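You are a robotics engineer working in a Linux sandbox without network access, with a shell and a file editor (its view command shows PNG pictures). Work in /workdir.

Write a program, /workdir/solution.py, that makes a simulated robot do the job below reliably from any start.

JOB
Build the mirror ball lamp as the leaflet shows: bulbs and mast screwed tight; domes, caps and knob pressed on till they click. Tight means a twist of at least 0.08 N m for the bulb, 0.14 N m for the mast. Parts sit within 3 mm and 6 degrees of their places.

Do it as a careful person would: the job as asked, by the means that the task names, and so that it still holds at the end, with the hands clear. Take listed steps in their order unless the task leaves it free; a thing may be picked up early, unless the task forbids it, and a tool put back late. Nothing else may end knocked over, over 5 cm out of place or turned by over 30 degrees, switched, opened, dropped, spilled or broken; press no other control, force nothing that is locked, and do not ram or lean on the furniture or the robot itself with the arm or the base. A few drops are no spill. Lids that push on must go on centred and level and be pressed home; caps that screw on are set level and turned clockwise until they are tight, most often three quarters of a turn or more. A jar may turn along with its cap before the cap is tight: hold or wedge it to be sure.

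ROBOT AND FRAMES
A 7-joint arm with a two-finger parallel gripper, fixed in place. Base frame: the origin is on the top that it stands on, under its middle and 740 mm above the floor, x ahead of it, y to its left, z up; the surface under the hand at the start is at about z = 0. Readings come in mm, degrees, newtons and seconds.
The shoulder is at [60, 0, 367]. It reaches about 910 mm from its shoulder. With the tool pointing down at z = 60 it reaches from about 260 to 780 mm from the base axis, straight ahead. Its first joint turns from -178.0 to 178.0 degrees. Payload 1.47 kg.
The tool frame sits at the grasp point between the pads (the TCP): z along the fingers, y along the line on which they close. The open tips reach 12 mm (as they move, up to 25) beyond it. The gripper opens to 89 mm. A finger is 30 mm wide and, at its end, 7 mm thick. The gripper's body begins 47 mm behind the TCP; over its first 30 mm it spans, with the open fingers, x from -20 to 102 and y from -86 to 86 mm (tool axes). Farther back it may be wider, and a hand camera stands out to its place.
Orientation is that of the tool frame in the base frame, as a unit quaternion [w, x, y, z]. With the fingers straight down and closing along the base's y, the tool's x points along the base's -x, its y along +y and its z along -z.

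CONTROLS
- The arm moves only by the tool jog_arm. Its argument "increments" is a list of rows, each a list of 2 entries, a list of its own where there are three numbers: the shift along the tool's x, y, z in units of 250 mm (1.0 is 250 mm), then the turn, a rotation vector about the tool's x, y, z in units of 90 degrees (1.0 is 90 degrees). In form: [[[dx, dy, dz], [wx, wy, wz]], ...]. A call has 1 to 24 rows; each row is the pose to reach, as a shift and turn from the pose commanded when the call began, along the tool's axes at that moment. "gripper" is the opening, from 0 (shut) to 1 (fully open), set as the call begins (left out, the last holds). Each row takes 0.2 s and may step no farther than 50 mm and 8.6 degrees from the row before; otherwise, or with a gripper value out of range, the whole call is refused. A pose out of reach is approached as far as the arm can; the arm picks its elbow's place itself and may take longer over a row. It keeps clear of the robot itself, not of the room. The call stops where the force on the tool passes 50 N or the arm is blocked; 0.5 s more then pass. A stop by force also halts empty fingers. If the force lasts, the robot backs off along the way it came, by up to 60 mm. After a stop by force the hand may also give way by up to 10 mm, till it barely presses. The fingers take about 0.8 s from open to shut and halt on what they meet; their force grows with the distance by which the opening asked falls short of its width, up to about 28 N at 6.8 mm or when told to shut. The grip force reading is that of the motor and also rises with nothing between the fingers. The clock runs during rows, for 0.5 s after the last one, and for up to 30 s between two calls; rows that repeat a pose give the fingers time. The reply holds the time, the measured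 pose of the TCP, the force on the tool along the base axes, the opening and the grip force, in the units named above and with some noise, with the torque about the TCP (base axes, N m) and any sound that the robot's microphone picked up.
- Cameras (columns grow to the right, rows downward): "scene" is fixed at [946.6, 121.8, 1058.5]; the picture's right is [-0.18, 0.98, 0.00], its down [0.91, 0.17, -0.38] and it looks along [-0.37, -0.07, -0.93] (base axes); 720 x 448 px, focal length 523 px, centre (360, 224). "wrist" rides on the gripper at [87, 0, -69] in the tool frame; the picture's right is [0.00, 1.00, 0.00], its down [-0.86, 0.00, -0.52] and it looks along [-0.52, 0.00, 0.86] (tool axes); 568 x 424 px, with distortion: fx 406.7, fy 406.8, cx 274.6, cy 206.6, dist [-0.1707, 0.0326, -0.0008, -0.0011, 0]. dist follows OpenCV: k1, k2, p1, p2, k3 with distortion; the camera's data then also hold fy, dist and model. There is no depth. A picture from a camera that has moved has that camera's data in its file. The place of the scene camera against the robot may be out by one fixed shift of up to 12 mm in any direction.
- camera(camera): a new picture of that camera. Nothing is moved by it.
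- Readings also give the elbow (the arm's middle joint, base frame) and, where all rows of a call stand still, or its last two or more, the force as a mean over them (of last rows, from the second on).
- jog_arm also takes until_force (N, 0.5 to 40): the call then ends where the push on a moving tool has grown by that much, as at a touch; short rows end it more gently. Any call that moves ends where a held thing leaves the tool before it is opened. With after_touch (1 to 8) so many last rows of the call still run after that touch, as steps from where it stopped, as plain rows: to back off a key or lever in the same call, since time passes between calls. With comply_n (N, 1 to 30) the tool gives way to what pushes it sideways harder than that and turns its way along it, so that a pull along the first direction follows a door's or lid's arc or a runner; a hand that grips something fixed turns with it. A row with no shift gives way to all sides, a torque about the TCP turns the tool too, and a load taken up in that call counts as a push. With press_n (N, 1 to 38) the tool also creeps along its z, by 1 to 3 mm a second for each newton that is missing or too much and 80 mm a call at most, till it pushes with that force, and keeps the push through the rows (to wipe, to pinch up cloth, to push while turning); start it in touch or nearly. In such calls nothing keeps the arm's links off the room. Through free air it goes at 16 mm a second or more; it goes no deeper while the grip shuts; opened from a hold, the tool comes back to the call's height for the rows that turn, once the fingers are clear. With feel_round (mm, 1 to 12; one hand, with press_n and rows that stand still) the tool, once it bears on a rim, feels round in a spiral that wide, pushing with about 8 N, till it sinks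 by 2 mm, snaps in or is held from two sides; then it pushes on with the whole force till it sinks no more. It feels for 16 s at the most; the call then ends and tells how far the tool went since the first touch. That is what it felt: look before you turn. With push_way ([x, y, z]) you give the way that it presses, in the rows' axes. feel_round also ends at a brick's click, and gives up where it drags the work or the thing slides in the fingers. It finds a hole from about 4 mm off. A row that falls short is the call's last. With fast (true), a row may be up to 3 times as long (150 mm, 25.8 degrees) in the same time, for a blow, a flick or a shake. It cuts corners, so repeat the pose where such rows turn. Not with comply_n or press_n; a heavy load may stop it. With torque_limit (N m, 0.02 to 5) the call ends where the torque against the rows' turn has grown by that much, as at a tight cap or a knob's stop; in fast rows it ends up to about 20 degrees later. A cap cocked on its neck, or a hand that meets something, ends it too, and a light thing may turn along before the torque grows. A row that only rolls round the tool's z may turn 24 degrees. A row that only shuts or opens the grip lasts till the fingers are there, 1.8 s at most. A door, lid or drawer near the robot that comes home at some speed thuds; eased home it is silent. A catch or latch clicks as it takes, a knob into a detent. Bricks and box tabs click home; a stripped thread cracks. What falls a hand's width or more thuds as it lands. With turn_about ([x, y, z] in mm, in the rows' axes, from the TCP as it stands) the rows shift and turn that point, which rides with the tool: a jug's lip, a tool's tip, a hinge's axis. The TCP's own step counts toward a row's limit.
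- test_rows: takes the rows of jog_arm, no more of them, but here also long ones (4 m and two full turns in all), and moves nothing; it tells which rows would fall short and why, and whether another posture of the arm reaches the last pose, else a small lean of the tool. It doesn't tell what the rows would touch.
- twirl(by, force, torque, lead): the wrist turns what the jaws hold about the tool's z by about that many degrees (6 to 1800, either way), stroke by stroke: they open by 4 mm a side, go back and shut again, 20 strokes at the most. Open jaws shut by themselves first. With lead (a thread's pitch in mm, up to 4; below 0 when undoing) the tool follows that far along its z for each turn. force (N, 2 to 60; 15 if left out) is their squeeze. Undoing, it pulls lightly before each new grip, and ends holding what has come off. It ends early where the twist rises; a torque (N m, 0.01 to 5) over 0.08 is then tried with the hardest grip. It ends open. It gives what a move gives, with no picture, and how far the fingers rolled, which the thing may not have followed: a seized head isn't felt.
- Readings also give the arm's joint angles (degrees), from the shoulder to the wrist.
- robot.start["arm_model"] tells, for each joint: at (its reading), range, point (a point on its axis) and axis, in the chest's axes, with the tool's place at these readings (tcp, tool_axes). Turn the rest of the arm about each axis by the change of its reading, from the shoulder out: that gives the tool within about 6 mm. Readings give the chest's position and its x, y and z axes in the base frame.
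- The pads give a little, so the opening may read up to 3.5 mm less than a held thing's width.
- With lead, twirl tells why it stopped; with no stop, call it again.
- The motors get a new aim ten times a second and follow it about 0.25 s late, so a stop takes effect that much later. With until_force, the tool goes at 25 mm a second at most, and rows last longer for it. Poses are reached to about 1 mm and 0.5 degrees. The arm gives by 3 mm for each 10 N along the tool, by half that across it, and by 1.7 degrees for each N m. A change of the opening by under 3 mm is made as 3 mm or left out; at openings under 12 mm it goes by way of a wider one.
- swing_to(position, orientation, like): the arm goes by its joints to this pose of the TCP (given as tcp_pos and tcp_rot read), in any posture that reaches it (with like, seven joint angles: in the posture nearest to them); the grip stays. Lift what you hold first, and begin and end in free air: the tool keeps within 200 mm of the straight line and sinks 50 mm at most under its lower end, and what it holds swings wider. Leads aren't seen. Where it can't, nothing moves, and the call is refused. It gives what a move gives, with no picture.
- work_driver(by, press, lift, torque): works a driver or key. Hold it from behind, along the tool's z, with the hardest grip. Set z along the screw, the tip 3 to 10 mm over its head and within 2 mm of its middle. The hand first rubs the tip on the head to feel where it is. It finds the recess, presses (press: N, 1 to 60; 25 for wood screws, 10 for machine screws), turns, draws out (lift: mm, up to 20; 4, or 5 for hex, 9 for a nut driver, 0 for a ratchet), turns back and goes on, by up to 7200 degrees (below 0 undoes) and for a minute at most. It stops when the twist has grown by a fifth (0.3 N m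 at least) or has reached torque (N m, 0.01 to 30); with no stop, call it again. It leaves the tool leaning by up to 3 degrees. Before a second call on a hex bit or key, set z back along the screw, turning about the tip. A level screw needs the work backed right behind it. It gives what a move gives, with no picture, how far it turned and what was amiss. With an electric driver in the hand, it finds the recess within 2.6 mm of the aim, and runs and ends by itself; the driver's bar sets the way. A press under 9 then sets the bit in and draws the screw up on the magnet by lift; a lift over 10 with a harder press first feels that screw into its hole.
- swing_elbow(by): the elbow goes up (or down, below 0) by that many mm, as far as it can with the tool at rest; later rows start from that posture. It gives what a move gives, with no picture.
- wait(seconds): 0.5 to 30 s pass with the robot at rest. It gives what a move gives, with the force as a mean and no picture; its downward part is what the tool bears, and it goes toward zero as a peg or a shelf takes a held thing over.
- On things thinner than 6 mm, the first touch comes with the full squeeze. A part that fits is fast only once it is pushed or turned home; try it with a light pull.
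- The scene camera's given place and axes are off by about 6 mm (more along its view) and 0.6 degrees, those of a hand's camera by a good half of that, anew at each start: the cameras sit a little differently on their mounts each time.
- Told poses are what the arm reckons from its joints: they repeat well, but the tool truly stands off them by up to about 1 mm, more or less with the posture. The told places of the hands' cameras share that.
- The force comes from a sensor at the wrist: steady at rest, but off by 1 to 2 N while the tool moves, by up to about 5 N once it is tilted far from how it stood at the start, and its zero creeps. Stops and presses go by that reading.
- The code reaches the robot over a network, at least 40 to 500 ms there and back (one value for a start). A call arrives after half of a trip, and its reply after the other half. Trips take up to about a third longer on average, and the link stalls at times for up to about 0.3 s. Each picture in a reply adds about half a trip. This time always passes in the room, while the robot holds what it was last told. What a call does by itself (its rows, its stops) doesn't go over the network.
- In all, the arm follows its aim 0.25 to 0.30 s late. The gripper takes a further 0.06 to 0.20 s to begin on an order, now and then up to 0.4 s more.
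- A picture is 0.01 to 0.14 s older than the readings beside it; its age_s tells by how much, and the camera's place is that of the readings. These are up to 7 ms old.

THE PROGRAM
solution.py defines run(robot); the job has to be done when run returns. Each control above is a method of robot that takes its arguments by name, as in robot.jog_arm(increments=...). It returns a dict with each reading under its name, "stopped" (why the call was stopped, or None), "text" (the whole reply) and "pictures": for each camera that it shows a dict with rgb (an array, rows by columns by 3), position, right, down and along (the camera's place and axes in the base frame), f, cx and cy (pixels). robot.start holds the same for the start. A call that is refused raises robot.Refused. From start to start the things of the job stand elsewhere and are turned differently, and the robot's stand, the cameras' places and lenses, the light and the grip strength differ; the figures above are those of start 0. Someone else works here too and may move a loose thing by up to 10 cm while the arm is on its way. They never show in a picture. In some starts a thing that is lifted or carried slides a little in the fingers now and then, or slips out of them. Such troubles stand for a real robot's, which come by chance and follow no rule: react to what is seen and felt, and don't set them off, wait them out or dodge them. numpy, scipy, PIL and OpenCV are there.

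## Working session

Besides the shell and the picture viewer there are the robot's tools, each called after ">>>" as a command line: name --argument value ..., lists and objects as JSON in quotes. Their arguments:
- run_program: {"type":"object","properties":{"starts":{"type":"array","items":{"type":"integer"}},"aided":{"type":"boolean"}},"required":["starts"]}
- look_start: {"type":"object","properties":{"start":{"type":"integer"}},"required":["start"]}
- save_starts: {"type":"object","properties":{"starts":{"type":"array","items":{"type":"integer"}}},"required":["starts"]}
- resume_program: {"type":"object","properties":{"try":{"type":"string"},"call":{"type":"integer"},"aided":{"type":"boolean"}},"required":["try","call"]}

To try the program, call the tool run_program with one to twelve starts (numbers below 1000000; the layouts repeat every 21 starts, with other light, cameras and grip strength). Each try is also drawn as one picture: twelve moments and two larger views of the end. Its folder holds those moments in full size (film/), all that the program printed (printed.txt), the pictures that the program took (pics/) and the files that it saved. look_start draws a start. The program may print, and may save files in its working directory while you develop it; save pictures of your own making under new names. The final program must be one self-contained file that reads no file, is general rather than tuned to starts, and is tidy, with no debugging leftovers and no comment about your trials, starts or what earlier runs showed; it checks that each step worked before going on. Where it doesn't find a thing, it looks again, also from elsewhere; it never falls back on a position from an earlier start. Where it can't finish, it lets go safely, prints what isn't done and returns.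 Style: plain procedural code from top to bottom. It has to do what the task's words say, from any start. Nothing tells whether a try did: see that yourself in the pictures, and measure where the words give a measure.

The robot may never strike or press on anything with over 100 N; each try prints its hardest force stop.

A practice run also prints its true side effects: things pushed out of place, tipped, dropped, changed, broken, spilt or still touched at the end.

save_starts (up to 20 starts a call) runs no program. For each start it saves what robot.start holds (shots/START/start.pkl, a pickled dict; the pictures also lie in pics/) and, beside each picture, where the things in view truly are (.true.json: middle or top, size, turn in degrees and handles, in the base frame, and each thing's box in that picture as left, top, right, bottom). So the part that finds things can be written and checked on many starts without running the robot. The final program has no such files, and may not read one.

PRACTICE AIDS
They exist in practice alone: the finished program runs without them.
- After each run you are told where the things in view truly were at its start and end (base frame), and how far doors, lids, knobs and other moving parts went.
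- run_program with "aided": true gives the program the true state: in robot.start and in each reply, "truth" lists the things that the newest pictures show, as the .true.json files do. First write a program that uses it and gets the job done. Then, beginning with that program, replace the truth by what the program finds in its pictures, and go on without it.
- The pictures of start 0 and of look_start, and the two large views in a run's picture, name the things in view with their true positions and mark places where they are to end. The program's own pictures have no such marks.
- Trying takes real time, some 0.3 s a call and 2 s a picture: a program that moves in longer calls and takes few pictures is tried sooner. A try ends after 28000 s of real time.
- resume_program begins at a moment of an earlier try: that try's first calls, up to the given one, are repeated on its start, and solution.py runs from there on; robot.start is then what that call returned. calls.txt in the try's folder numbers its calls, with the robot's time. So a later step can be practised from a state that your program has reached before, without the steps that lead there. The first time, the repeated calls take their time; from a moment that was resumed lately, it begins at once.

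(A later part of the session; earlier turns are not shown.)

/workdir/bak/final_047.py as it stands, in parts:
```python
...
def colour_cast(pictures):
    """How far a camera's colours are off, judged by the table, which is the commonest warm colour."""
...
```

```bash
cd /workdir; export PYTHONPATH=.:$PYTHONPATH; cat > tmp/t_cast4.py <<'EOF'
import glob, json, numpy as np, cv2, re, os, pickle
from PIL import Image
import importlib.util
spec = importlib.util.spec_from_file_location("s", "bak/final_047.py"); s = importlib.util.module_from_spec(spec); spec.loader.exec_module(s)
log_tints, TABLE_TINT = s.log_tints, s.TABLE_TINT
def cast2(pictures, low=3.8, power=0):
    tints = np.vstack([log_tints(p)[::2, ::2].reshape(-1, 3) for p in pictures])
    casts = tints[(tints[:, 0] > low) & (tints[:, 0] < 5.35), 1:] - TABLE_TINT
    steps = np.linspace(-0.6, 0.6, 61)
    H = cv2.GaussianBlur(np.histogram2d(*casts.T, bins=(steps, steps))[0], (0, 0), 2.0)
    # rival
    i, j = np.unravel_index(H.argmax(), H.shape)
    far = np.hypot(*np.meshgrid(steps[:-1] - steps[i], steps[:-1] - steps[j], indexing="ij")) > 0.13
    peaks = (H == cv2.dilate(H, np.ones((5, 5)))) & far
    k, l = np.unravel_index((H * peaks).argmax(), H.shape)
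    return np.median(casts[np.hypot(*(casts - steps[[i, j]]).T) < 0.1], axis=0), H[k, l] / H.max(), steps[[k, l]] - steps[[i, j]]
seen = pickle.load(open("tmp/seen.pkl","rb"))
load = lambda f: dict(rgb=np.array(Image.open(f).convert("RGB")))
rows=[]
for n in sorted(seen):
    sc = load(seen[n] + "/000_scene.png")
    old = s.colour_cast([sc]); new, rival, where = cast2([sc])
    crop = dict(rgb=sc["rgb"][70:-70, 150:-150]); newc, rivalc, wherec = cast2([crop])
    if np.abs(old - new).max() > 0.03 or rival > 0.6 or rivalc > 0.5 or np.abs(old - newc).max() > 0.03:
        print(n, "scene", np.round(old, 2), np.round(new, 2), round(rival, 2), np.round(where, 2), "crop", np.round(newc, 2), round(rivalc, 2), np.round(wherec, 2))
    scenes = sorted(int(os.path.basename(f).split("_")[0]) for f in glob.glob(seen[n] + "/*_scene.png"))
    if len(scenes) < 2: continue
    fs = [f for f in glob.glob(seen[n] + "/*_wrist.png") if 0 < int(os.path.basename(f).split("_")[0]) < scenes[1]]
    if not fs: continue
    old = s.colour_cast([load(seen[n] + "/000_wrist.png")]); new, rival, where = cast2([load(f) for f in fs])
    rows.append([*(new - old), rival])
    if np.abs(old - new).max() > 0.05 or rival > 0.5:
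        print(n, "wrist", len(fs), np.round(old, 2), np.round(new, 2), round(rival, 2), np.round(where, 2))
rows = np.array(rows); print(len(rows), rows.mean(0), rows.std(0), rows.max(0))
EOF
python3 tmp/t_cast4.py | tail -70
```

```text
123 scene [ 0.03 -0.03] [ 0.03 -0.03] 0.61 [-0.16  0.16] crop [ 0.02 -0.03] 0.61 [-0.16  0.16]
124 scene [-0.01  0.02] [-0.01  0.02] 0.9 [-0.16  0.16] crop [-0.01  0.02] 0.67 [-0.16  0.16]
125 scene [ 0.01 -0.02] [ 0.01 -0.02] 0.71 [-0.16  0.16] crop [ 0.01 -0.02] 0.38 [-0.16  0.16]
126 scene [ 0.02 -0.01] [ 0.02 -0.01] 0.57 [-0.14  0.14] crop [ 0.01 -0.01] 0.55 [-0.16  0.16]
128 scene [-0.  0.] [-0.  0.] 0.65 [-0.16  0.16] crop [-0.01  0.01] 0.59 [-0.16  0.16]
129 scene [ 0.03 -0.01] [ 0.03 -0.01] 0.72 [-0.16  0.16] crop [ 0.02 -0.01] 0.88 [-0.14  0.16]
130 scene [-0.02  0.01] [-0.02  0.01] 0.63 [-0.16  0.16] crop [-0.02  0.02] 0.62 [-0.14  0.16]
131 scene [-0.04  0.04] [-0.04  0.04] 0.63 [-0.16  0.16] crop [-0.05  0.05] 0.71 [-0.14  0.16]
132 scene [ 0.01 -0.04] [ 0.01 -0.04] 0.96 [-0.16  0.16] crop [ 0.01 -0.04] 0.46 [-0.16  0.16]
133 scene [ 0.04 -0.03] [ 0.04 -0.03] 0.46 [-0.16  0.16] crop [ 0.04 -0.03] 0.5 [-0.16  0.18]
134 scene [ 0.12 -0.05] [ 0.12 -0.05] 0.78 [-0.14  0.16] crop [ 0.12 -0.05] 0.5 [-0.14  0.16]
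135 scene [ 0.03 -0.04] [ 0.03 -0.04] 0.87 [-0.16  0.14] crop [ 0.03 -0.04] 0.58 [-0.16  0.16]
138 scene [ 0.02 -0.02] [ 0.02 -0.02] 0.68 [-0.16  0.16] crop [ 0.02 -0.02] 0.5 [-0.14  0.14]
139 scene [ 0.05 -0.03] [ 0.05 -0.03] 0.53 [-0.16  0.16] crop [ 0.04 -0.03] 0.62 [-0.16  0.18]
141 scene [ 0.01 -0.  ] [ 0.01 -0.  ] 0.82 [-0.16  0.16] crop [ 0.01 -0.  ] 0.42 [-0.16  0.18]
141 wrist 7 [-0.02 -0.  ] [-0.03  0.01] 0.5 [-0.14  0.14]
147 scene [-0.  0.] [-0.  0.] 0.57 [-0.16  0.16] crop [-0.01  0.01] 0.55 [-0.16  0.18]
148 scene [-0.04  0.03] [-0.04  0.03] 0.75 [-0.16  0.14] crop [-0.04  0.03] 0.53 [-0.14  0.16]
152 scene [0.02 0.  ] [0.02 0.  ] 0.74 [-0.16  0.14] crop [0.01 0.01] 0.79 [-0.16  0.16]
156 scene [ 0.05 -0.03] [ 0.05 -0.03] 0.89 [-0.16  0.16] crop [ 0.05 -0.03] 0.63 [-0.16  0.18]
160 scene [0.01 0.  ] [0.01 0.  ] 0.63 [-0.16  0.16] crop [-0.01  0.01] 0.65 [-0.14  0.16]
161 scene [ 0.01 -0.01] [ 0.01 -0.01] 0.77 [-0.16  0.16] crop [ 0.01 -0.01] 0.65 [-0.16  0.16]
162 scene [ 0.1  -0.06] [ 0.1  -0.06] 0.72 [-0.18  0.16] crop [ 0.1  -0.06] 0.4 [-0.14  0.16]
165 scene [ 0.01 -0.02] [ 0.01 -0.02] 0.95 [-0.16  0.16] crop [ 0.01 -0.01] 0.51 [-0.16  0.16]
168 scene [0.   0.04] [0.   0.04] 0.56 [-0.16  0.16] crop [-0.01  0.04] 0.52 [-0.14  0.16]
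171 scene [ 0.07 -0.06] [ 0.07 -0.06] 0.75 [-0.16  0.16] crop [ 0.06 -0.05] 0.88 [-0.16  0.16]
172 scene [-0.08  0.04] [-0.08  0.04] 0.61 [-0.16  0.16] crop [-0.09  0.05] 0.39 [-0.14  0.16]
173 scene [ 0.02 -0.01] [ 0.02 -0.01] 0.59 [-0.16  0.16] crop [ 0.01 -0.  ] 0.5 [-0.16  0.16]
174 scene [-0.    0.01] [-0.    0.01] 0.6 [-0.16  0.16] crop [-0.01  0.02] 0.52 [-0.16  0.16]
175 scene [0.01 0.  ] [0.01 0.  ] 0.55 [-0.16  0.14] crop [-0.01  0.01] 0.6 [-0.14  0.16]
176 scene [0.01 0.02] [0.01 0.02] 0.67 [-0.16  0.16] crop [0.   0.02] 0.48 [-0.16  0.16]
181 scene [ 0.01 -0.  ] [ 0.01 -0.  ] 0.7 [-0.16  0.16] crop [ 0.01 -0.01] 0.44 [-0.16  0.16]
182 scene [ 0.02 -0.03] [ 0.02 -0.03] 0.89 [-0.14  0.16] crop [ 0.02 -0.03] 0.72 [-0.14  0.16]
183 scene [0.02 0.01] [0.02 0.01] 0.7 [-0.14  0.14] crop [0.02 0.01] 0.62 [-0.14  0.14]
184 wrist 6 [ 0.03 -0.01] [ 0.03 -0.01] 0.51 [-0.16  0.14]
185 scene [-0.    0.02] [-0.    0.02] 0.64 [-0.14  0.14] crop [-0.01  0.03] 0.56 [-0.16  0.16]
186 scene [ 0.01 -0.01] [ 0.01 -0.01] 0.63 [-0.16  0.16] crop [-0.01  0.  ] 0.71 [-0.14  0.16]
187 scene [ 0.06 -0.04] [ 0.06 -0.04] 0.51 [-0.14  0.14] crop [ 0.05 -0.04] 0.51 [-0.14  0.14]
189 scene [ 0.01 -0.02] [ 0.01 -0.02] 0.56 [-0.16  0.14] crop [-0.   -0.01] 0.66 [-0.14  0.16]
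190 scene [0.03 0.  ] [0.03 0.  ] 0.82 [-0.16  0.16] crop [0.03 0.  ] 0.5 [-0.16  0.16]
191 scene [ 0.03 -0.06] [ 0.03 -0.06] 0.71 [-0.16  0.16] crop [ 0.02 -0.06] 0.62 [-0.16  0.16]
192 scene [ 0.05 -0.03] [ 0.05 -0.03] 0.78 [-0.16  0.16] crop [ 0.05 -0.03] 0.58 [-0.16  0.16]
193 scene [ 0.02 -0.03] [ 0.02 -0.03] 0.6 [-0.16  0.16] crop [ 0.02 -0.03] 0.6 [-0.14  0.16]
194 scene [ 0.01 -0.03] [ 0.01 -0.03] 0.6 [-0.16  0.18] crop [-0.   -0.02] 0.33 [-0.14  0.18]
195 scene [ 0.02 -0.02] [ 0.02 -0.02] 0.73 [-0.14  0.16] crop [ 0.01 -0.01] 0.49 [-0.14  0.16]
195 wrist 6 [-0.03  0.03] [-0.03  0.01] 0.5 [-0.14  0.16]
196 scene [ 0.01 -0.02] [ 0.01 -0.02] 0.49 [-0.16  0.16] crop [ 0.01 -0.01] 0.53 [-0.16  0.16]
197 scene [ 0.01 -0.02] [ 0.01 -0.02] 0.58 [-0.16  0.14] crop [ 0.   -0.01] 0.6 [-0.16  0.16]
198 scene [-0.   -0.01] [-0.   -0.01] 0.63 [-0.16  0.16] crop [-0.01 -0.01] 0.6 [-0.16  0.16]
199 scene [ 0.02 -0.02] [ 0.02 -0.02] 0.79 [-0.16  0.16] crop [ 0.01 -0.02] 0.59 [-0.16  0.16]
200 scene [ 0.01 -0.01] [ 0.01 -0.01] 0.87 [-0.16  0.16] crop [ 0.   -0.01] 0.41 [-0.16  0.16]
201 scene [ 0.02 -0.01] [ 0.02 -0.01] 0.85 [-0.16  0.16] crop [ 0.01 -0.01] 0.91 [-0.14  0.16]
202 scene [ 0.04 -0.01] [ 0.04 -0.01] 0.92 [-0.14  0.16] crop [ 0.04 -0.01] 0.63 [-0.14  0.16]
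203 scene [ 0.06 -0.05] [ 0.06 -0.05] 0.72 [-0.16  0.16] crop [ 0.06 -0.05] 0.43 [-0.16  0.16]
203 wrist 7 [-0.01  0.01] [-0.  0.] 0.51 [-0.12  0.16]
204 scene [ 0.02 -0.  ] [ 0.02 -0.  ] 0.63 [-0.16  0.16] crop [0.01 0.  ] 0.71 [-0.14  0.14]
205 scene [-0.02  0.03] [-0.02  0.03] 0.82 [-0.16  0.16] crop [-0.02  0.03] 0.71 [-0.14  0.16]
206 scene [-0.01  0.03] [-0.01  0.03] 0.63 [-0.14  0.16] crop [-0.02  0.03] 0.56 [-0.14  0.16]
207 scene [ 0.02 -0.03] [ 0.02 -0.03] 0.54 [-0.16  0.16] crop [ 0.01 -0.02] 0.54 [-0.16  0.16]
208 scene [-0.03  0.03] [-0.03  0.03] 0.46 [-0.16  0.14] crop [-0.03  0.03] 0.5 [-0.16  0.14]
209 scene [-0.04  0.  ] [-0.04  0.  ] 0.88 [-0.18  0.16] crop [-0.04  0.  ] 0.49 [-0.18  0.16]
210 scene [ 0.05 -0.02] [ 0.05 -0.02] 0.62 [-0.16  0.16] crop [ 0.04 -0.02] 0.64 [-0.14  0.14]
211 scene [-0.03  0.01] [-0.03  0.01] 0.58 [-0.16  0.14] crop [-0.04  0.01] 0.51 [-0.16  0.16]
218 scene [-0.04  0.01] [-0.2   0.18] 0.96 [ 0.16 -0.16] crop [-0.04  0.01] 0.36 [-0.14  0.16]
221 scene [-0.02  0.07] [-0.02  0.07] 0.82 [-0.14  0.16] crop [-0.02  0.07] 0.66 [-0.14  0.16]
224 scene [-0.21 -0.38] [-0.19  0.12] 0.54 [-0.16  0.16] crop [-0.2   0.13] 0.48 [-0.16  0.16]
225 scene [ 0.05 -0.02] [ 0.05 -0.02] 0.95 [-0.16  0.14] crop [ 0.05 -0.01] 0.59 [-0.16  0.16]
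227 scene [-0.01  0.03] [-0.01  0.03] 0.59 [-0.16  0.16] crop [-0.01  0.04] 0.59 [-0.16  0.16]
230 scene [ 0.01 -0.01] [ 0.01 -0.01] 0.71 [-0.16  0.16] crop [ 0.   -0.01] 0.69 [-0.16  0.16]
145 [-0.0018803   0.00315751  0.36697423] [0.00923524 0.01391795 0.08208265] [0.01999307 0.02811241 0.72350643]
```

```bash
cd /workdir; export PYTHONPATH=.:$PYTHONPATH; cat > tmp/t_cast5.py <<'EOF'
import glob, json, numpy as np, cv2, re, os, pickle
from PIL import Image
import importlib.util
spec = importlib.util.spec_from_file_location("s", "bak/final_047.py"); s = importlib.util.module_from_spec(spec); spec.loader.exec_module(s)
log_tints, TABLE_TINT = s.log_tints, s.TABLE_TINT
def cast2(pictures, info=False):
    tints = np.vstack([log_tints(p)[::2, ::2].reshape(-1, 3) for p in pictures])
    casts = tints[(tints[:, 0] > 3.8) & (tints[:, 0] < 5.35), 1:] - TABLE_TINT
    steps = np.linspace(-0.6, 0.6, 61)
    counts = cv2.GaussianBlur(np.histogram2d(*casts.T, bins=(steps, steps))[0], (0, 0), 2.0)
    tops = (counts == cv2.dilate(counts, np.ones((5, 5))))
    peaks = steps[np.argwhere(tops & (counts > 0.3 * counts.max()))]
    warmest = peaks[(peaks @ TABLE_TINT).argmax()]
    out = np.median(casts[np.linalg.norm(casts - warmest, axis=1) < 0.1], axis=0)
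    if info:
        allp = np.argwhere(tops & (counts > 0.05 * counts.max()))
        return out, [(np.round(steps[p] + 0.01, 2).tolist(), round(counts[tuple(p)] / counts.max(), 2)) for p in allp]
    return out
seen = pickle.load(open("tmp/seen.pkl","rb"))
load = lambda f: dict(rgb=np.array(Image.open(f).convert("RGB")))
bad = 0; own = []; riv = []
for n in sorted(seen):
    for cam in ("scene","wrist"):
        pic = load(seen[n] + f"/000_{cam}.png"); rgb = pic["rgb"]
        old = s.colour_cast([pic]); new, peaks = cast2([pic], True)
        mine = min(peaks, key=lambda p: np.linalg.norm(p[0] - new))
        own.append((mine[1], n, cam)); riv.append((max([p[1] for p in peaks if (p[0] - new) @ TABLE_TINT > 0.01], default=0), n, cam))
        if np.abs(old - new).max() > 0.02: print(n, cam, np.round(old,2), np.round(new,2), peaks)
        for t in (-0.25, 0.25):
            for gain in (0.75, 1.25):
                c = np.array([t, -0.7*t])
                p = np.clip((rgb + 4.0) * gain * np.exp([c[0], 0, c[1]]) - 4, 0, 255).astype(np.uint8)
                got = cast2([dict(rgb=p)])
                if np.abs(got - new - c).max() > 0.06: bad += 1; print("  synth", n, cam, t, gain, np.round(got - new - c, 2))
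print(bad, sorted(own)[:8], sorted(riv)[-8:])
EOF
python3 tmp/t_cast5.py | tail -50
```

```text
  synth 3 wrist 0.25 1.25 [-0.2  -0.01]
  synth 10 wrist -0.25 0.75 [-0.15  0.11]
  synth 10 wrist 0.25 0.75 [-0.14  0.11]
15 scene [-0.11  0.04] [-0.13  0.06] [([-0.55, 0.11], np.float64(0.18)), ([-0.29, 0.23], np.float64(0.75)), ([-0.13, 0.07], np.float64(1.0))]
  synth 19 wrist 0.25 1.25 [-0.11 -0.01]
  synth 21 wrist 0.25 1.25 [-0.22 -0.01]
37 wrist [0.02 0.  ] [-0.1   0.14] [([-0.11, 0.15], np.float64(1.0)), ([0.01, 0.01], np.float64(0.16))]
  synth 37 wrist -0.25 0.75 [ 0.11 -0.13]
  synth 37 wrist 0.25 0.75 [ 0.11 -0.14]
  synth 39 wrist 0.25 1.25 [-0.09 -0.01]
47 scene [-0.04  0.09] [ 0.11 -0.07] [([-0.29, -0.03], np.float64(0.25)), ([-0.05, 0.09], np.float64(1.0)), ([0.11, -0.07], np.float64(0.85))]
  synth 47 wrist 0.25 1.25 [-0.25 -0.01]
  synth 76 wrist 0.25 1.25 [-0.12  0.15]
  synth 79 wrist 0.25 1.25 [-0.12  0.14]
  synth 80 wrist 0.25 1.25 [-0.12  0.15]
  synth 84 wrist 0.25 1.25 [-0.07 -0.01]
  synth 122 wrist -0.25 1.25 [-0.13  0.15]
  synth 122 wrist 0.25 1.25 [-0.12  0.15]
  synth 140 scene 0.25 1.25 [-0.15 -0.  ]
  synth 165 wrist 0.25 1.25 [-0.15 -0.01]
178 wrist [-0.02  0.09] [-0.18  0.24] [([-0.19, 0.23], np.float64(1.0)), ([-0.03, 0.11], np.float64(0.24))]
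  synth 178 wrist -0.25 1.25 [ 0.15 -0.13]
  synth 180 wrist 0.25 1.25 [-0.21 -0.  ]
  synth 185 wrist 0.25 1.25 [-0.13  0.14]
  synth 186 wrist 0.25 1.25 [-0.09  0.  ]
  synth 187 wrist 0.25 1.25 [-0.23 -0.01]
  synth 195 wrist 0.25 1.25 [-0.12  0.14]
  synth 203 wrist 0.25 1.25 [-0.12  0.14]
  synth 208 wrist 0.25 1.25 [-0.12  0.13]
224 scene [-0.21 -0.38] [-0.19  0.12] [([-0.35, 0.27], np.float64(0.54)), ([-0.19, 0.11], np.float64(1.0))]
25 [(np.float64(0.37), 10, 'wrist'), (np.float64(0.52), 122, 'wrist'), (np.float64(0.55), 195, 'wrist'), (np.float64(0.57), 80, 'wrist'), (np.float64(0.61), 20, 'wrist'), (np.float64(0.66), 220, 'wrist'), (np.float64(0.67), 180, 'wrist'), (np.float64(0.77), 208, 'wrist')] [(np.float64(0.08), 24, 'wrist'), (np.float64(0.08), 148, 'wrist'), (np.float64(0.08), 168, 'wrist'), (np.float64(0.09), 136, 'wrist'), (np.float64(0.09), 190, 'wrist'), (np.float64(0.09), 200, 'wrist'), (np.float64(0.16), 37, 'wrist'), (np.float64(0.24), 178, 'wrist')]
```

```bash
cd /workdir; cat src/i_handling.py src/ib_raking.py
```

```text
# ---------------------------------------------------------------- taking, holding and setting down

def refit_rack(view, fuse):
    """Fits the rack anew to this picture. Tells whether it is seen about where it was, with the fuse in it."""
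    rack = state["rack"]["pose"]
    hidden = mask_before(view, rack[:3, 3], [fuse])
    rack = fit_pose([view], "rack", rack, [3, 3, 0.7, 0.1, 0.1, 1], pose(rack[:3, 3]), 7, [hidden])
    dbg('rack', (rack - state["rack"]["pose"])[:3, 3], np.array(likeness(view, "rack", rack, hidden)))  # DBG
    if likeness(view, "rack", rack, hidden)[0] < 0.4:
        return False
    state["rack"]["pose"] = rack
    place_fuse()
    fitted = fit_pose([view], "fuse", fuse["pose"], [0.7, 0.7, 0.7, 2, 2, 0.01], None, 4, [hidden])
    dbg('fuse', (fitted - fuse["pose"])[:3, 3], np.array(likeness(view, "fuse", fitted, hidden)))  # DBG
    fuse["racked"] = likeness(view, "fuse", fitted, hidden)[0] > 0.15
    return fuse["racked"]


def refit(views, thing, either_way=False):
    """Fits a part that lies loose anew to these pictures. Tells whether it is seen about where it was."""
    kind = thing["kind"]
    frame, score = fit_loose(views, thing, thing["pose"], either_way)
    dbg('refit', kind, middle_of(kind, frame) - middle_of(kind, thing["pose"]), 'turn', angle_between(frame[:3, 2], thing["pose"][:3, 2]), 'score', score, 'of', thing["match"], 'err', dbg_error(kind, frame))  # DBG
    usual = thing["match"]
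    if "faint" in PARTS[kind]:
        usual = PARTS[kind]["faint"] if len(views) == 1 else 0.55
    elif kind == "fuse" and abs(frame[2, 2]) > 0.9:  # Its sides hardly show.
        usual = 0.4
    if score < (0.77 - 0.12 * thing["doubts"]) * usual:
        return False
    thing["pose"] = frame
    return True


def inspect(robot, thing):
    """Looks down on a loose part from two sides, which shows best whether it is there and which end is which."""
    DBG['tag'] = 'ends ' + thing['kind']  # DBG
    if not refit(look_closely(robot, middle_of(thing["kind"], thing["pose"])), thing, True):
        thing["doubts"] = min(thing["doubts"] + 1, 3)
        lose(thing)
        raise Trouble(f"the {thing['kind']} is not where it was")
    tell_ends(robot, thing)


def refit_held(view):
    """Measures how the held part sits between the fingers. Gives how far its foot is from where it was thought."""
    kind, before = state["held"]["kind"], view["tool"] @ state["in_hand"]
    pivot = pose(grip_point(kind, before), view["tool"][:3, :3])
    wide = radius_of(kind) > state["width"] / 2 + 4
    hidden = cover(view, place_balls(view["tool"][None], hand_balls(state["width"]))[0]) & wide
    down = -UP @ view["tool"][:3, :3] * [1, 0, 1]
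    frame = fit_pose([view], kind, before, [2, 0.5, 2, 0.5, 0.7, 0.5], pivot, 8, [hidden])
    fits = [(likeness(view, kind, frame, hidden)[0] + 0.12, frame)]
    end_on = kind == "bulb"  # The camera looks nearly along a bulb, where its shading easily passes for a swing.
    for slide, swung in ((0, 0), (5, 0), (10, 0), (2, -10), (2, 10), (2, -25), (2, 25)):
        guess = nudged(pivot, np.r_[slide * down, 0, swung, 0])
        spread = [3, 0.5, 3, 0.7, 1 if end_on and not swung else 4, 0.7]
        frame = fit_pose([view], kind, guess @ inverse(pivot) @ before, spread, guess, 12, [hidden])
        fits.append((likeness(view, kind, frame, hidden)[0] - abs(swung) / 400 - 0.1 * bool(end_on and swung), frame))
    edges, frame = max(fits, key=lambda fit: fit[0])
    sight, moved = unit(pivot[:3, 3] - view["pose"][:3, 3]), grip_point(kind, frame) - pivot[:3, 3]
    frame = shifted(frame, -sight * (moved @ sight) * ramp(np.linalg.norm(np.cross(moved, sight)), 4, 1.5))
    dbg('held', kind, 'foot', (frame - before)[:3, 3], 'turn', angle_between(frame[:3, 2], before[:3, 2]), np.array([f[0] for f in fits]), 'err', dbg_error(kind, frame))  # DBG
    if edges < 0.4:
        raise Trouble(f"the {kind} does not sit between the fingers as it should")
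    state["in_hand"] = inverse(view["tool"]) @ frame
    return np.linalg.norm((frame - before)[:3, 3])


def seated_match(view, kind, seat):
    """How well the picture shows such a part at this seat on the lamp."""
    frame = state["lamp"]["pose"] @ seat
    hidden = mask_before(view, middle_of(kind, frame), [seated(kind, seat[:2, 3])])
    if kind == "fuse":
        kind, frame = "fuse top", shifted(frame, UP * (length_of("fuse") - length_of("fuse top")))
    fitted = fit_pose([view], kind, frame, [0.7, 0.7, 0.7, 1, 1, 0.01], None, 4, [hidden])
    edges, colour, share = likeness(view, kind, fitted, hidden)
    dbg('seated', kind, (fitted - frame)[:3, 3], np.array([edges, colour, share]), 'err', dbg_error(kind, frame))  # DBG
    return edges * ramp(colour, 0, 0.3) * ramp(share, 0.15, 0.35) * (np.linalg.norm((fitted - frame)[:3, 3]) < 3)


def seen_seated(robot, kind, seat):
    """Whether such a part is at this seat on the lamp, seen from here or else from two other sides."""
    DBG['tag'] = 'after ' + kind  # DBG
    views = [take_view(robot)]
    while True:
        if refit_lamp(views[-1]) is False:
            find_lamp(robot)
        if seated_match(views[-1], kind, seat) > (0.3 if kind == "fuse" else 0.45):
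            return True
        if len(views) == 3:
            return False
        views.append(look_at(robot, middle_of(kind, state["lamp"]["pose"] @ seat), 220, (20, 35), views))


def check_seated(robot, thing):
    if not seen_seated(robot, thing["kind"], thing["seat"]):
        lose(thing)
        raise Trouble(f"the {thing['kind']} is not seen in its place")


def draw_back(robot):
    jog(robot, shifted(state["tool"], -BACK * state["tool"][:3, 2]), step=15)


def reach_in(robot, target):
    """Brings the open fingers round a part, gently. If they meet something, they try a little to either side."""
    back = 30
    for aside in (0, 1.2, -1.2):
        goal = shifted(target, aside * target[:3, 1])
        settle(robot, shifted(goal, -back * goal[:3, 2]), 0.5)
        stopped = jog(robot, goal, step=5, until_force=6)["stopped"]
        short = np.linalg.norm((state["tool"] - goal)[:3, 3])
        if not stopped or short <= 2:
            return
        dbg('met', aside, 'short', short)  # DBG
        back = min(short + 6, 30)
    raise Trouble("the fingers met something on their way to the part")


def approach(robot, thing, behind):
    """Takes the hand to this posture behind a part, and makes sure that the part is still there."""
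    travel(robot, behind)
    before, tool = thing["pose"], state["tool"]
    DBG['tag'] = 'pre ' + thing['kind']  # DBG
    if thing["seat"] is not None:
        check_seated(robot, thing)
    elif thing["racked"]:
        if not refit_rack(take_view(robot), thing):
            find_rack(robot)
            raise Trouble("the fuse is not where it was")
    elif not refit([take_view(robot)], thing):
        inspect(robot, thing)
    kind = thing["kind"]
    moved = np.linalg.norm(grip_point(kind, thing["pose"]) - grip_point(kind, before))
    if moved > 7 or angle_between(thing["pose"][:3, 2], before[:3, 2]) > (15 if kind == "bulb" else 30):
        raise Trouble(f"the {kind} lies otherwise than it seemed")
    if np.abs(state["tool"] - tool).max() > 1:
        travel(robot, behind)


def grasp(robot, plan):
    """Shuts the fingers on a part as planned. Gives the force and torque that were read just before."""
    thing, kind = plan["thing"], plan["thing"]["kind"]
    set_opening(robot, plan["opening"])
    approach(robot, thing, plan["behind"])
    target = thing["pose"] @ plan["grasp"]
    try:
        reach_in(robot, target)
        unloaded = rest(robot)
        if plan["width"] < THIN and abs(thing["pose"][2, 2]) < 0.5:
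            jog(robot, shifted(target, -UP * 5), step=1, until_force=3)
            ease(robot, unloaded[0], 1)
            dbg('touched', (state["tool"] - target)[:3, 3], state["force"] - unloaded[0])  # DBG
        set_opening(robot, 0)
        dbg('grip', kind, state["width"], 'expected', plan["width"], 'F', state["force"])  # DBG
        if abs(state["width"] - plan["width"]) > max(3.6, 0.07 * plan["width"]):
            set_opening(robot, plan["opening"])
            raise Trouble(f"the fingers did not close on the {kind}")
    except Trouble:
        draw_back(robot)
        state["shunned"].append(plan["behind"])
        if thing["seat"] is None and not thing["racked"]:
            lose(thing)
        raise
    state.update(held=thing, in_hand=inverse(state["tool"]) @ target @ inverse(plan["grip"]), gripped=state["width"])
    state["in_hand"][1, 3] = inverse(plan["grip"])[1, 3]
    return unloaded


def take(robot, plan):
    """Takes a loose part as planned and lifts it."""
    grasp(robot, plan)
    plan["thing"]["racked"] = False
    move(robot, shifted(state["tool"], plan["lift"]), step=15)


def aim(place):
    """The tool's pose that stands the held part at this place, with the least turn from how the tool is now."""
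    part = state["tool"] @ state["in_hand"]
    return pose(place[:3, 3], swing_onto(part[:3, 2], place[:3, 2]) @ part[:3, :3]) @ inverse(state["in_hand"])


def rate_carry(places, lift):
    return rate_places(state["held"], inverse(state["in_hand"]), state["width"], shifted(places, UP * 2), lift)


def carry(robot, places, lift):
    """Carries the held part to this lift above the easiest of these places, and gives that place."""
    joints, costs = rate_carry(places, lift)
    costs += np.abs(joints[:, 1] - state["joints"]).max(axis=1) / 400
    dbg('carry', costs.min())  # DBG
    if not np.isfinite(costs.min()):
        raise Trouble(f"there is no way to set the {state['held']['kind']} down")
    travel(robot, joints[costs.argmin(), 1])
    return places[costs.argmin()]


def let_go(robot):
    """Opens the fingers, wide enough also for a part that has slid to their root, and draws back."""
    state["held"] = None
    set_opening(robot, max(state["width"], state["gripped"]) + 11)
    draw_back(robot)


def put_down(robot, places):
    """Sets the held part down on the table at one of these places."""
    place = carry(robot, places, LIFT)
    DBG['tag'] = 'put ' + state['held']['kind']  # DBG
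    try:
        refit_held(take_view(robot))
    except Trouble as trouble:
        print(trouble)
    unloaded = rest(robot)[0]
    thing = state["held"]
    if jog(robot, aim(shifted(place, UP * 25)), step=5, until_force=6)["stopped"]:
        ease(robot, unloaded, 1)
    for _ in range(3):
        height = thing["pose"][2, 3]
        jog(robot, aim(shifted(place, -UP * 8)), step=2, until_force=5)
        ease(robot, unloaded, 1)
        if not place[2, 3] + 5 < thing["pose"][2, 3] < height - 1:
            break
    dbg('put', thing['kind'], (thing["pose"] - place)[:3, 3], state["force"] - unloaded)  # DBG
    let_go(robot)
    thing.update(pose=shifted(place, (thing["pose"] - place)[:3, 3] * [1, 1, 0]), parked=True)


def put_aside(robot):
    """Frees the hand: the part goes to a free spot on the table, standing or lying as suits the grip.

    If neither does, it is let go from fingers that point straight down, as low over the table as can be.
    """
    thing = state["held"]
    rises = resting_rises(thing["kind"], True)[:1 if thing["kind"] in ("bulb", "mast") else 2]
    places = np.vstack([places_on_table(thing, rise) for rise in rises])
    if not np.isfinite(rate_carry(places, LIFT)[1].min()):
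        height = loaded_hand()[:, 2:].sum(axis=1).max() + 1
        places = spun([pose(spot + UP * height, turn([0, 1, 0], 180)) for spot in free_spots(thing)]) @ state["in_hand"]
    put_down(robot, places)


# ---------------------------------------------------------------- making parts easier to take

EASY = 12.0  # A part whose best grasp costs more than this is first moved to a better place.


def distance_out(thing):
    return np.linalg.norm(middle_of(thing["kind"], thing["pose"])[:2])


def cheapest(plans):
    """The first plan that is plainly good, or else the best of them all."""
    best = NO_PLAN
    for plan in plans:
        best = min(best, plan, key=lambda candidate: candidate["cost"])
        if best["cost"] < 8:
            break
    return best


def righted_places(thing):
    """Places at which a part stands; for one that is upside down, places close above which it is let go on its side."""
    return places_on_table(thing, 90) if thing["pose"][2, 2] > -0.7 else shifted(places_on_table(thing, 0), UP * 5)


def rearrange(robot, things, limit, easy=EASY):
    """Moves one of these parts to a free spot, turning it toward upright if it can. Tells whether there was a way."""
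    plan = cheapest(plan_grasp(thing, righted_places(thing), LIFT, grip) for thing in things
                    if "mouth" in PARTS[thing["kind"]] for grip in grip_zones(thing))
    if plan["cost"] > easy:
        plan = min(plan, cheapest(plan_pinch(thing) for thing in things), key=lambda candidate: candidate["cost"])
    dbg('rearrange', plan_text(plan), 'places' in plan or DBG.get('pinch'))  # DBG
    if plan["cost"] >= limit:
        return False
    take(robot, plan)
    put_down(robot, plan["places"]) if "places" in plan else put_aside(robot)
    return True


def take_rake(robot, mast):
    """Takes the mast by its nut, with its rod pointing ahead of the fingers."""
    grips, slants, costs = grips_of("mast", MAST_NUT)
    ahead = np.isin(np.abs(slants), (130, 140, 150))
    for _ in range(3):
        if mast["pose"] is None:
            find_part(robot, mast)
        plans = rate_grasps(mast, grips[ahead], grip_width("mast", MAST_NUT))
        totals = costs[ahead] + [plan["cost"] for plan in plans]
        dbg('rake', plan_text(plans[totals.argmin()]), totals.min())  # DBG
        if np.isfinite(totals.min()):
            return take(robot, plans[totals.argmin()])
        plan = plan_pinch(mast)
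        if plan is NO_PLAN:
            break
        take(robot, plan)
        places = places_on_table(mast, resting_rises("mast", False)[0])
        put_down(robot, places[angle_between(places[:, :3, 2], places[:, :3, 3]) < 100])
    raise Trouble("there is no way to take the mast as a rake")


def sweeps(thing):
    """Poses of the mast with its rod low behind a part, and for each the way in which it sweeps the part nearer."""
    middle = middle_of(thing["kind"], thing["pose"]) * [1, 1, 0]
    body = place_balls(thing["pose"][None], part_balls(thing["kind"]))[0]
    places, ways = [], []
    for side, yaw, dip in itertools.product((-1, 1), range(12, 80, 6), (10, 18, 26)):
        along = turn(UP, side * yaw) @ unit(middle)
        way, axis = side * np.cross(UP, along), unit(along - UP * np.tan(np.radians(dip)))
        tip = middle + along * (24 - dip / 3) + UP * 5 - way * (((middle - body[:, :3]) @ way + body[:, 3]).max() + 12)
        places.append(pose(tip - axis * length_of("mast"), axes_from(axis)))
        ways.append(way)
    return spun(places, 10), np.repeat(ways, 36, axis=0)


def plan_sweep(thing):
    """The best stroke of the held mast: its first pose, its shift, where the part ends, and the posture above it."""
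    places, ways = sweeps(thing)
    tools, middle = places @ inverse(state["in_hand"]), middle_of(thing["kind"], thing["pose"])
    joints, costs = rate(tools, state["width"], state["width"], obstacles(), LIFT)
    usable = np.flatnonzero(np.isfinite(costs))
    if not len(usable):
        raise Trouble(f"the {thing['kind']} lies too far off")
    tools, ways, lengths = tools[usable], ways[usable], np.zeros(len(usable))
    for length in range(20, 200, 20):
        moved = np.concatenate([place_balls(shifted(tools, ways * length), loaded_hand()),
                                place_balls(shifted(np.tile(thing["pose"], (len(ways), 1, 1)), ways * length),
                                            part_balls(thing["kind"]))], axis=1)
        before = np.linalg.norm((middle + ways * (length - 40))[:, :2], axis=1)
        lengths[(lengths == length - 20) & (before > WITHIN_REACH - 30) & (inland(middle + ways * length) > -10)
                & (clearance(moved, obstacles([thing]), table=False) > 4)] = length
    ends = middle + ways * (lengths[:, None] - 12)
    totals = costs[usable] + np.maximum(np.linalg.norm(ends[:, :2], axis=1), WITHIN_REACH - 30) / 4 + lengths / 40
    best = totals.argmin()
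    dbg('sweep', len(usable), 'cost', costs[usable][best], 'yaw', angle_between(ways[best], middle * [1, 1, 0]) - 90, 'length', lengths[best], 'from', distance_out(thing), 'to', np.linalg.norm(ends[best, :2]), 'tilt', angle_between(tools[best, :3, 2], -UP), 'roll', tools[best, 2, 1], joints[usable[best], 0])  # DBG
    return places[usable[best]], ways[best] * lengths[best], ends[best], joints[usable[best], 1]


def rake_in(robot, thing):
    """Sweeps a part that lies out of reach nearer with the rod of the mast."""
    take_rake(robot, loose("mast")[0])
    for _ in range(4):
        place, shift, end, above = plan_sweep(thing)
        travel(robot, above)
        DBG['tag'] = 'rake'  # DBG
        refit_held(take_view(robot))
        target = aim(place)
        try:
            move(robot, shifted(target, UP * 35), step=10)
            move(robot, target, step=5, until_force=8)
            move(robot, shifted(target, shift), step=8, until_force=8)
        finally:
            lose(thing)
            thing["near"] = end
            jog(robot, shifted(state["tool"], LIFT - unit(shift) * 8), step=10)
        find_part(robot, thing)
        if distance_out(thing) < WITHIN_REACH:
            break
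    put_aside(robot)


def bring_near(robot, thing):
    """Brings a part in from the edge of reach, while the mast is still free to rake for it."""
    if thing["pose"] is None:
        find_part(robot, thing)
    for _ in range(2):
        if distance_out(thing) < AT_HAND:
            return
        reachable = distance_out(thing) < OUT_OF_REACH
        if reachable and not thing["ends_known"]:
            inspect(robot, thing)
        dbg('near', thing['kind'], distance_out(thing))  # DBG
        if not (reachable and rearrange(robot, [thing], 2 * EASY)) and distance_out(thing) > WITHIN_REACH:
            rake_in(robot, thing)


def clear_round(robot, thing):
    """Moves one of the loose parts that crowd this one out of the way. Tells whether there was a way."""
    body = place_balls(thing["pose"][None], part_balls(thing["kind"]))
    return rearrange(robot, [other for other in loose() if other["pose"] is not None and other is not thing
                             and not other["racked"] and clearance(body, [other], table=False)[0] < 45], np.inf)
```

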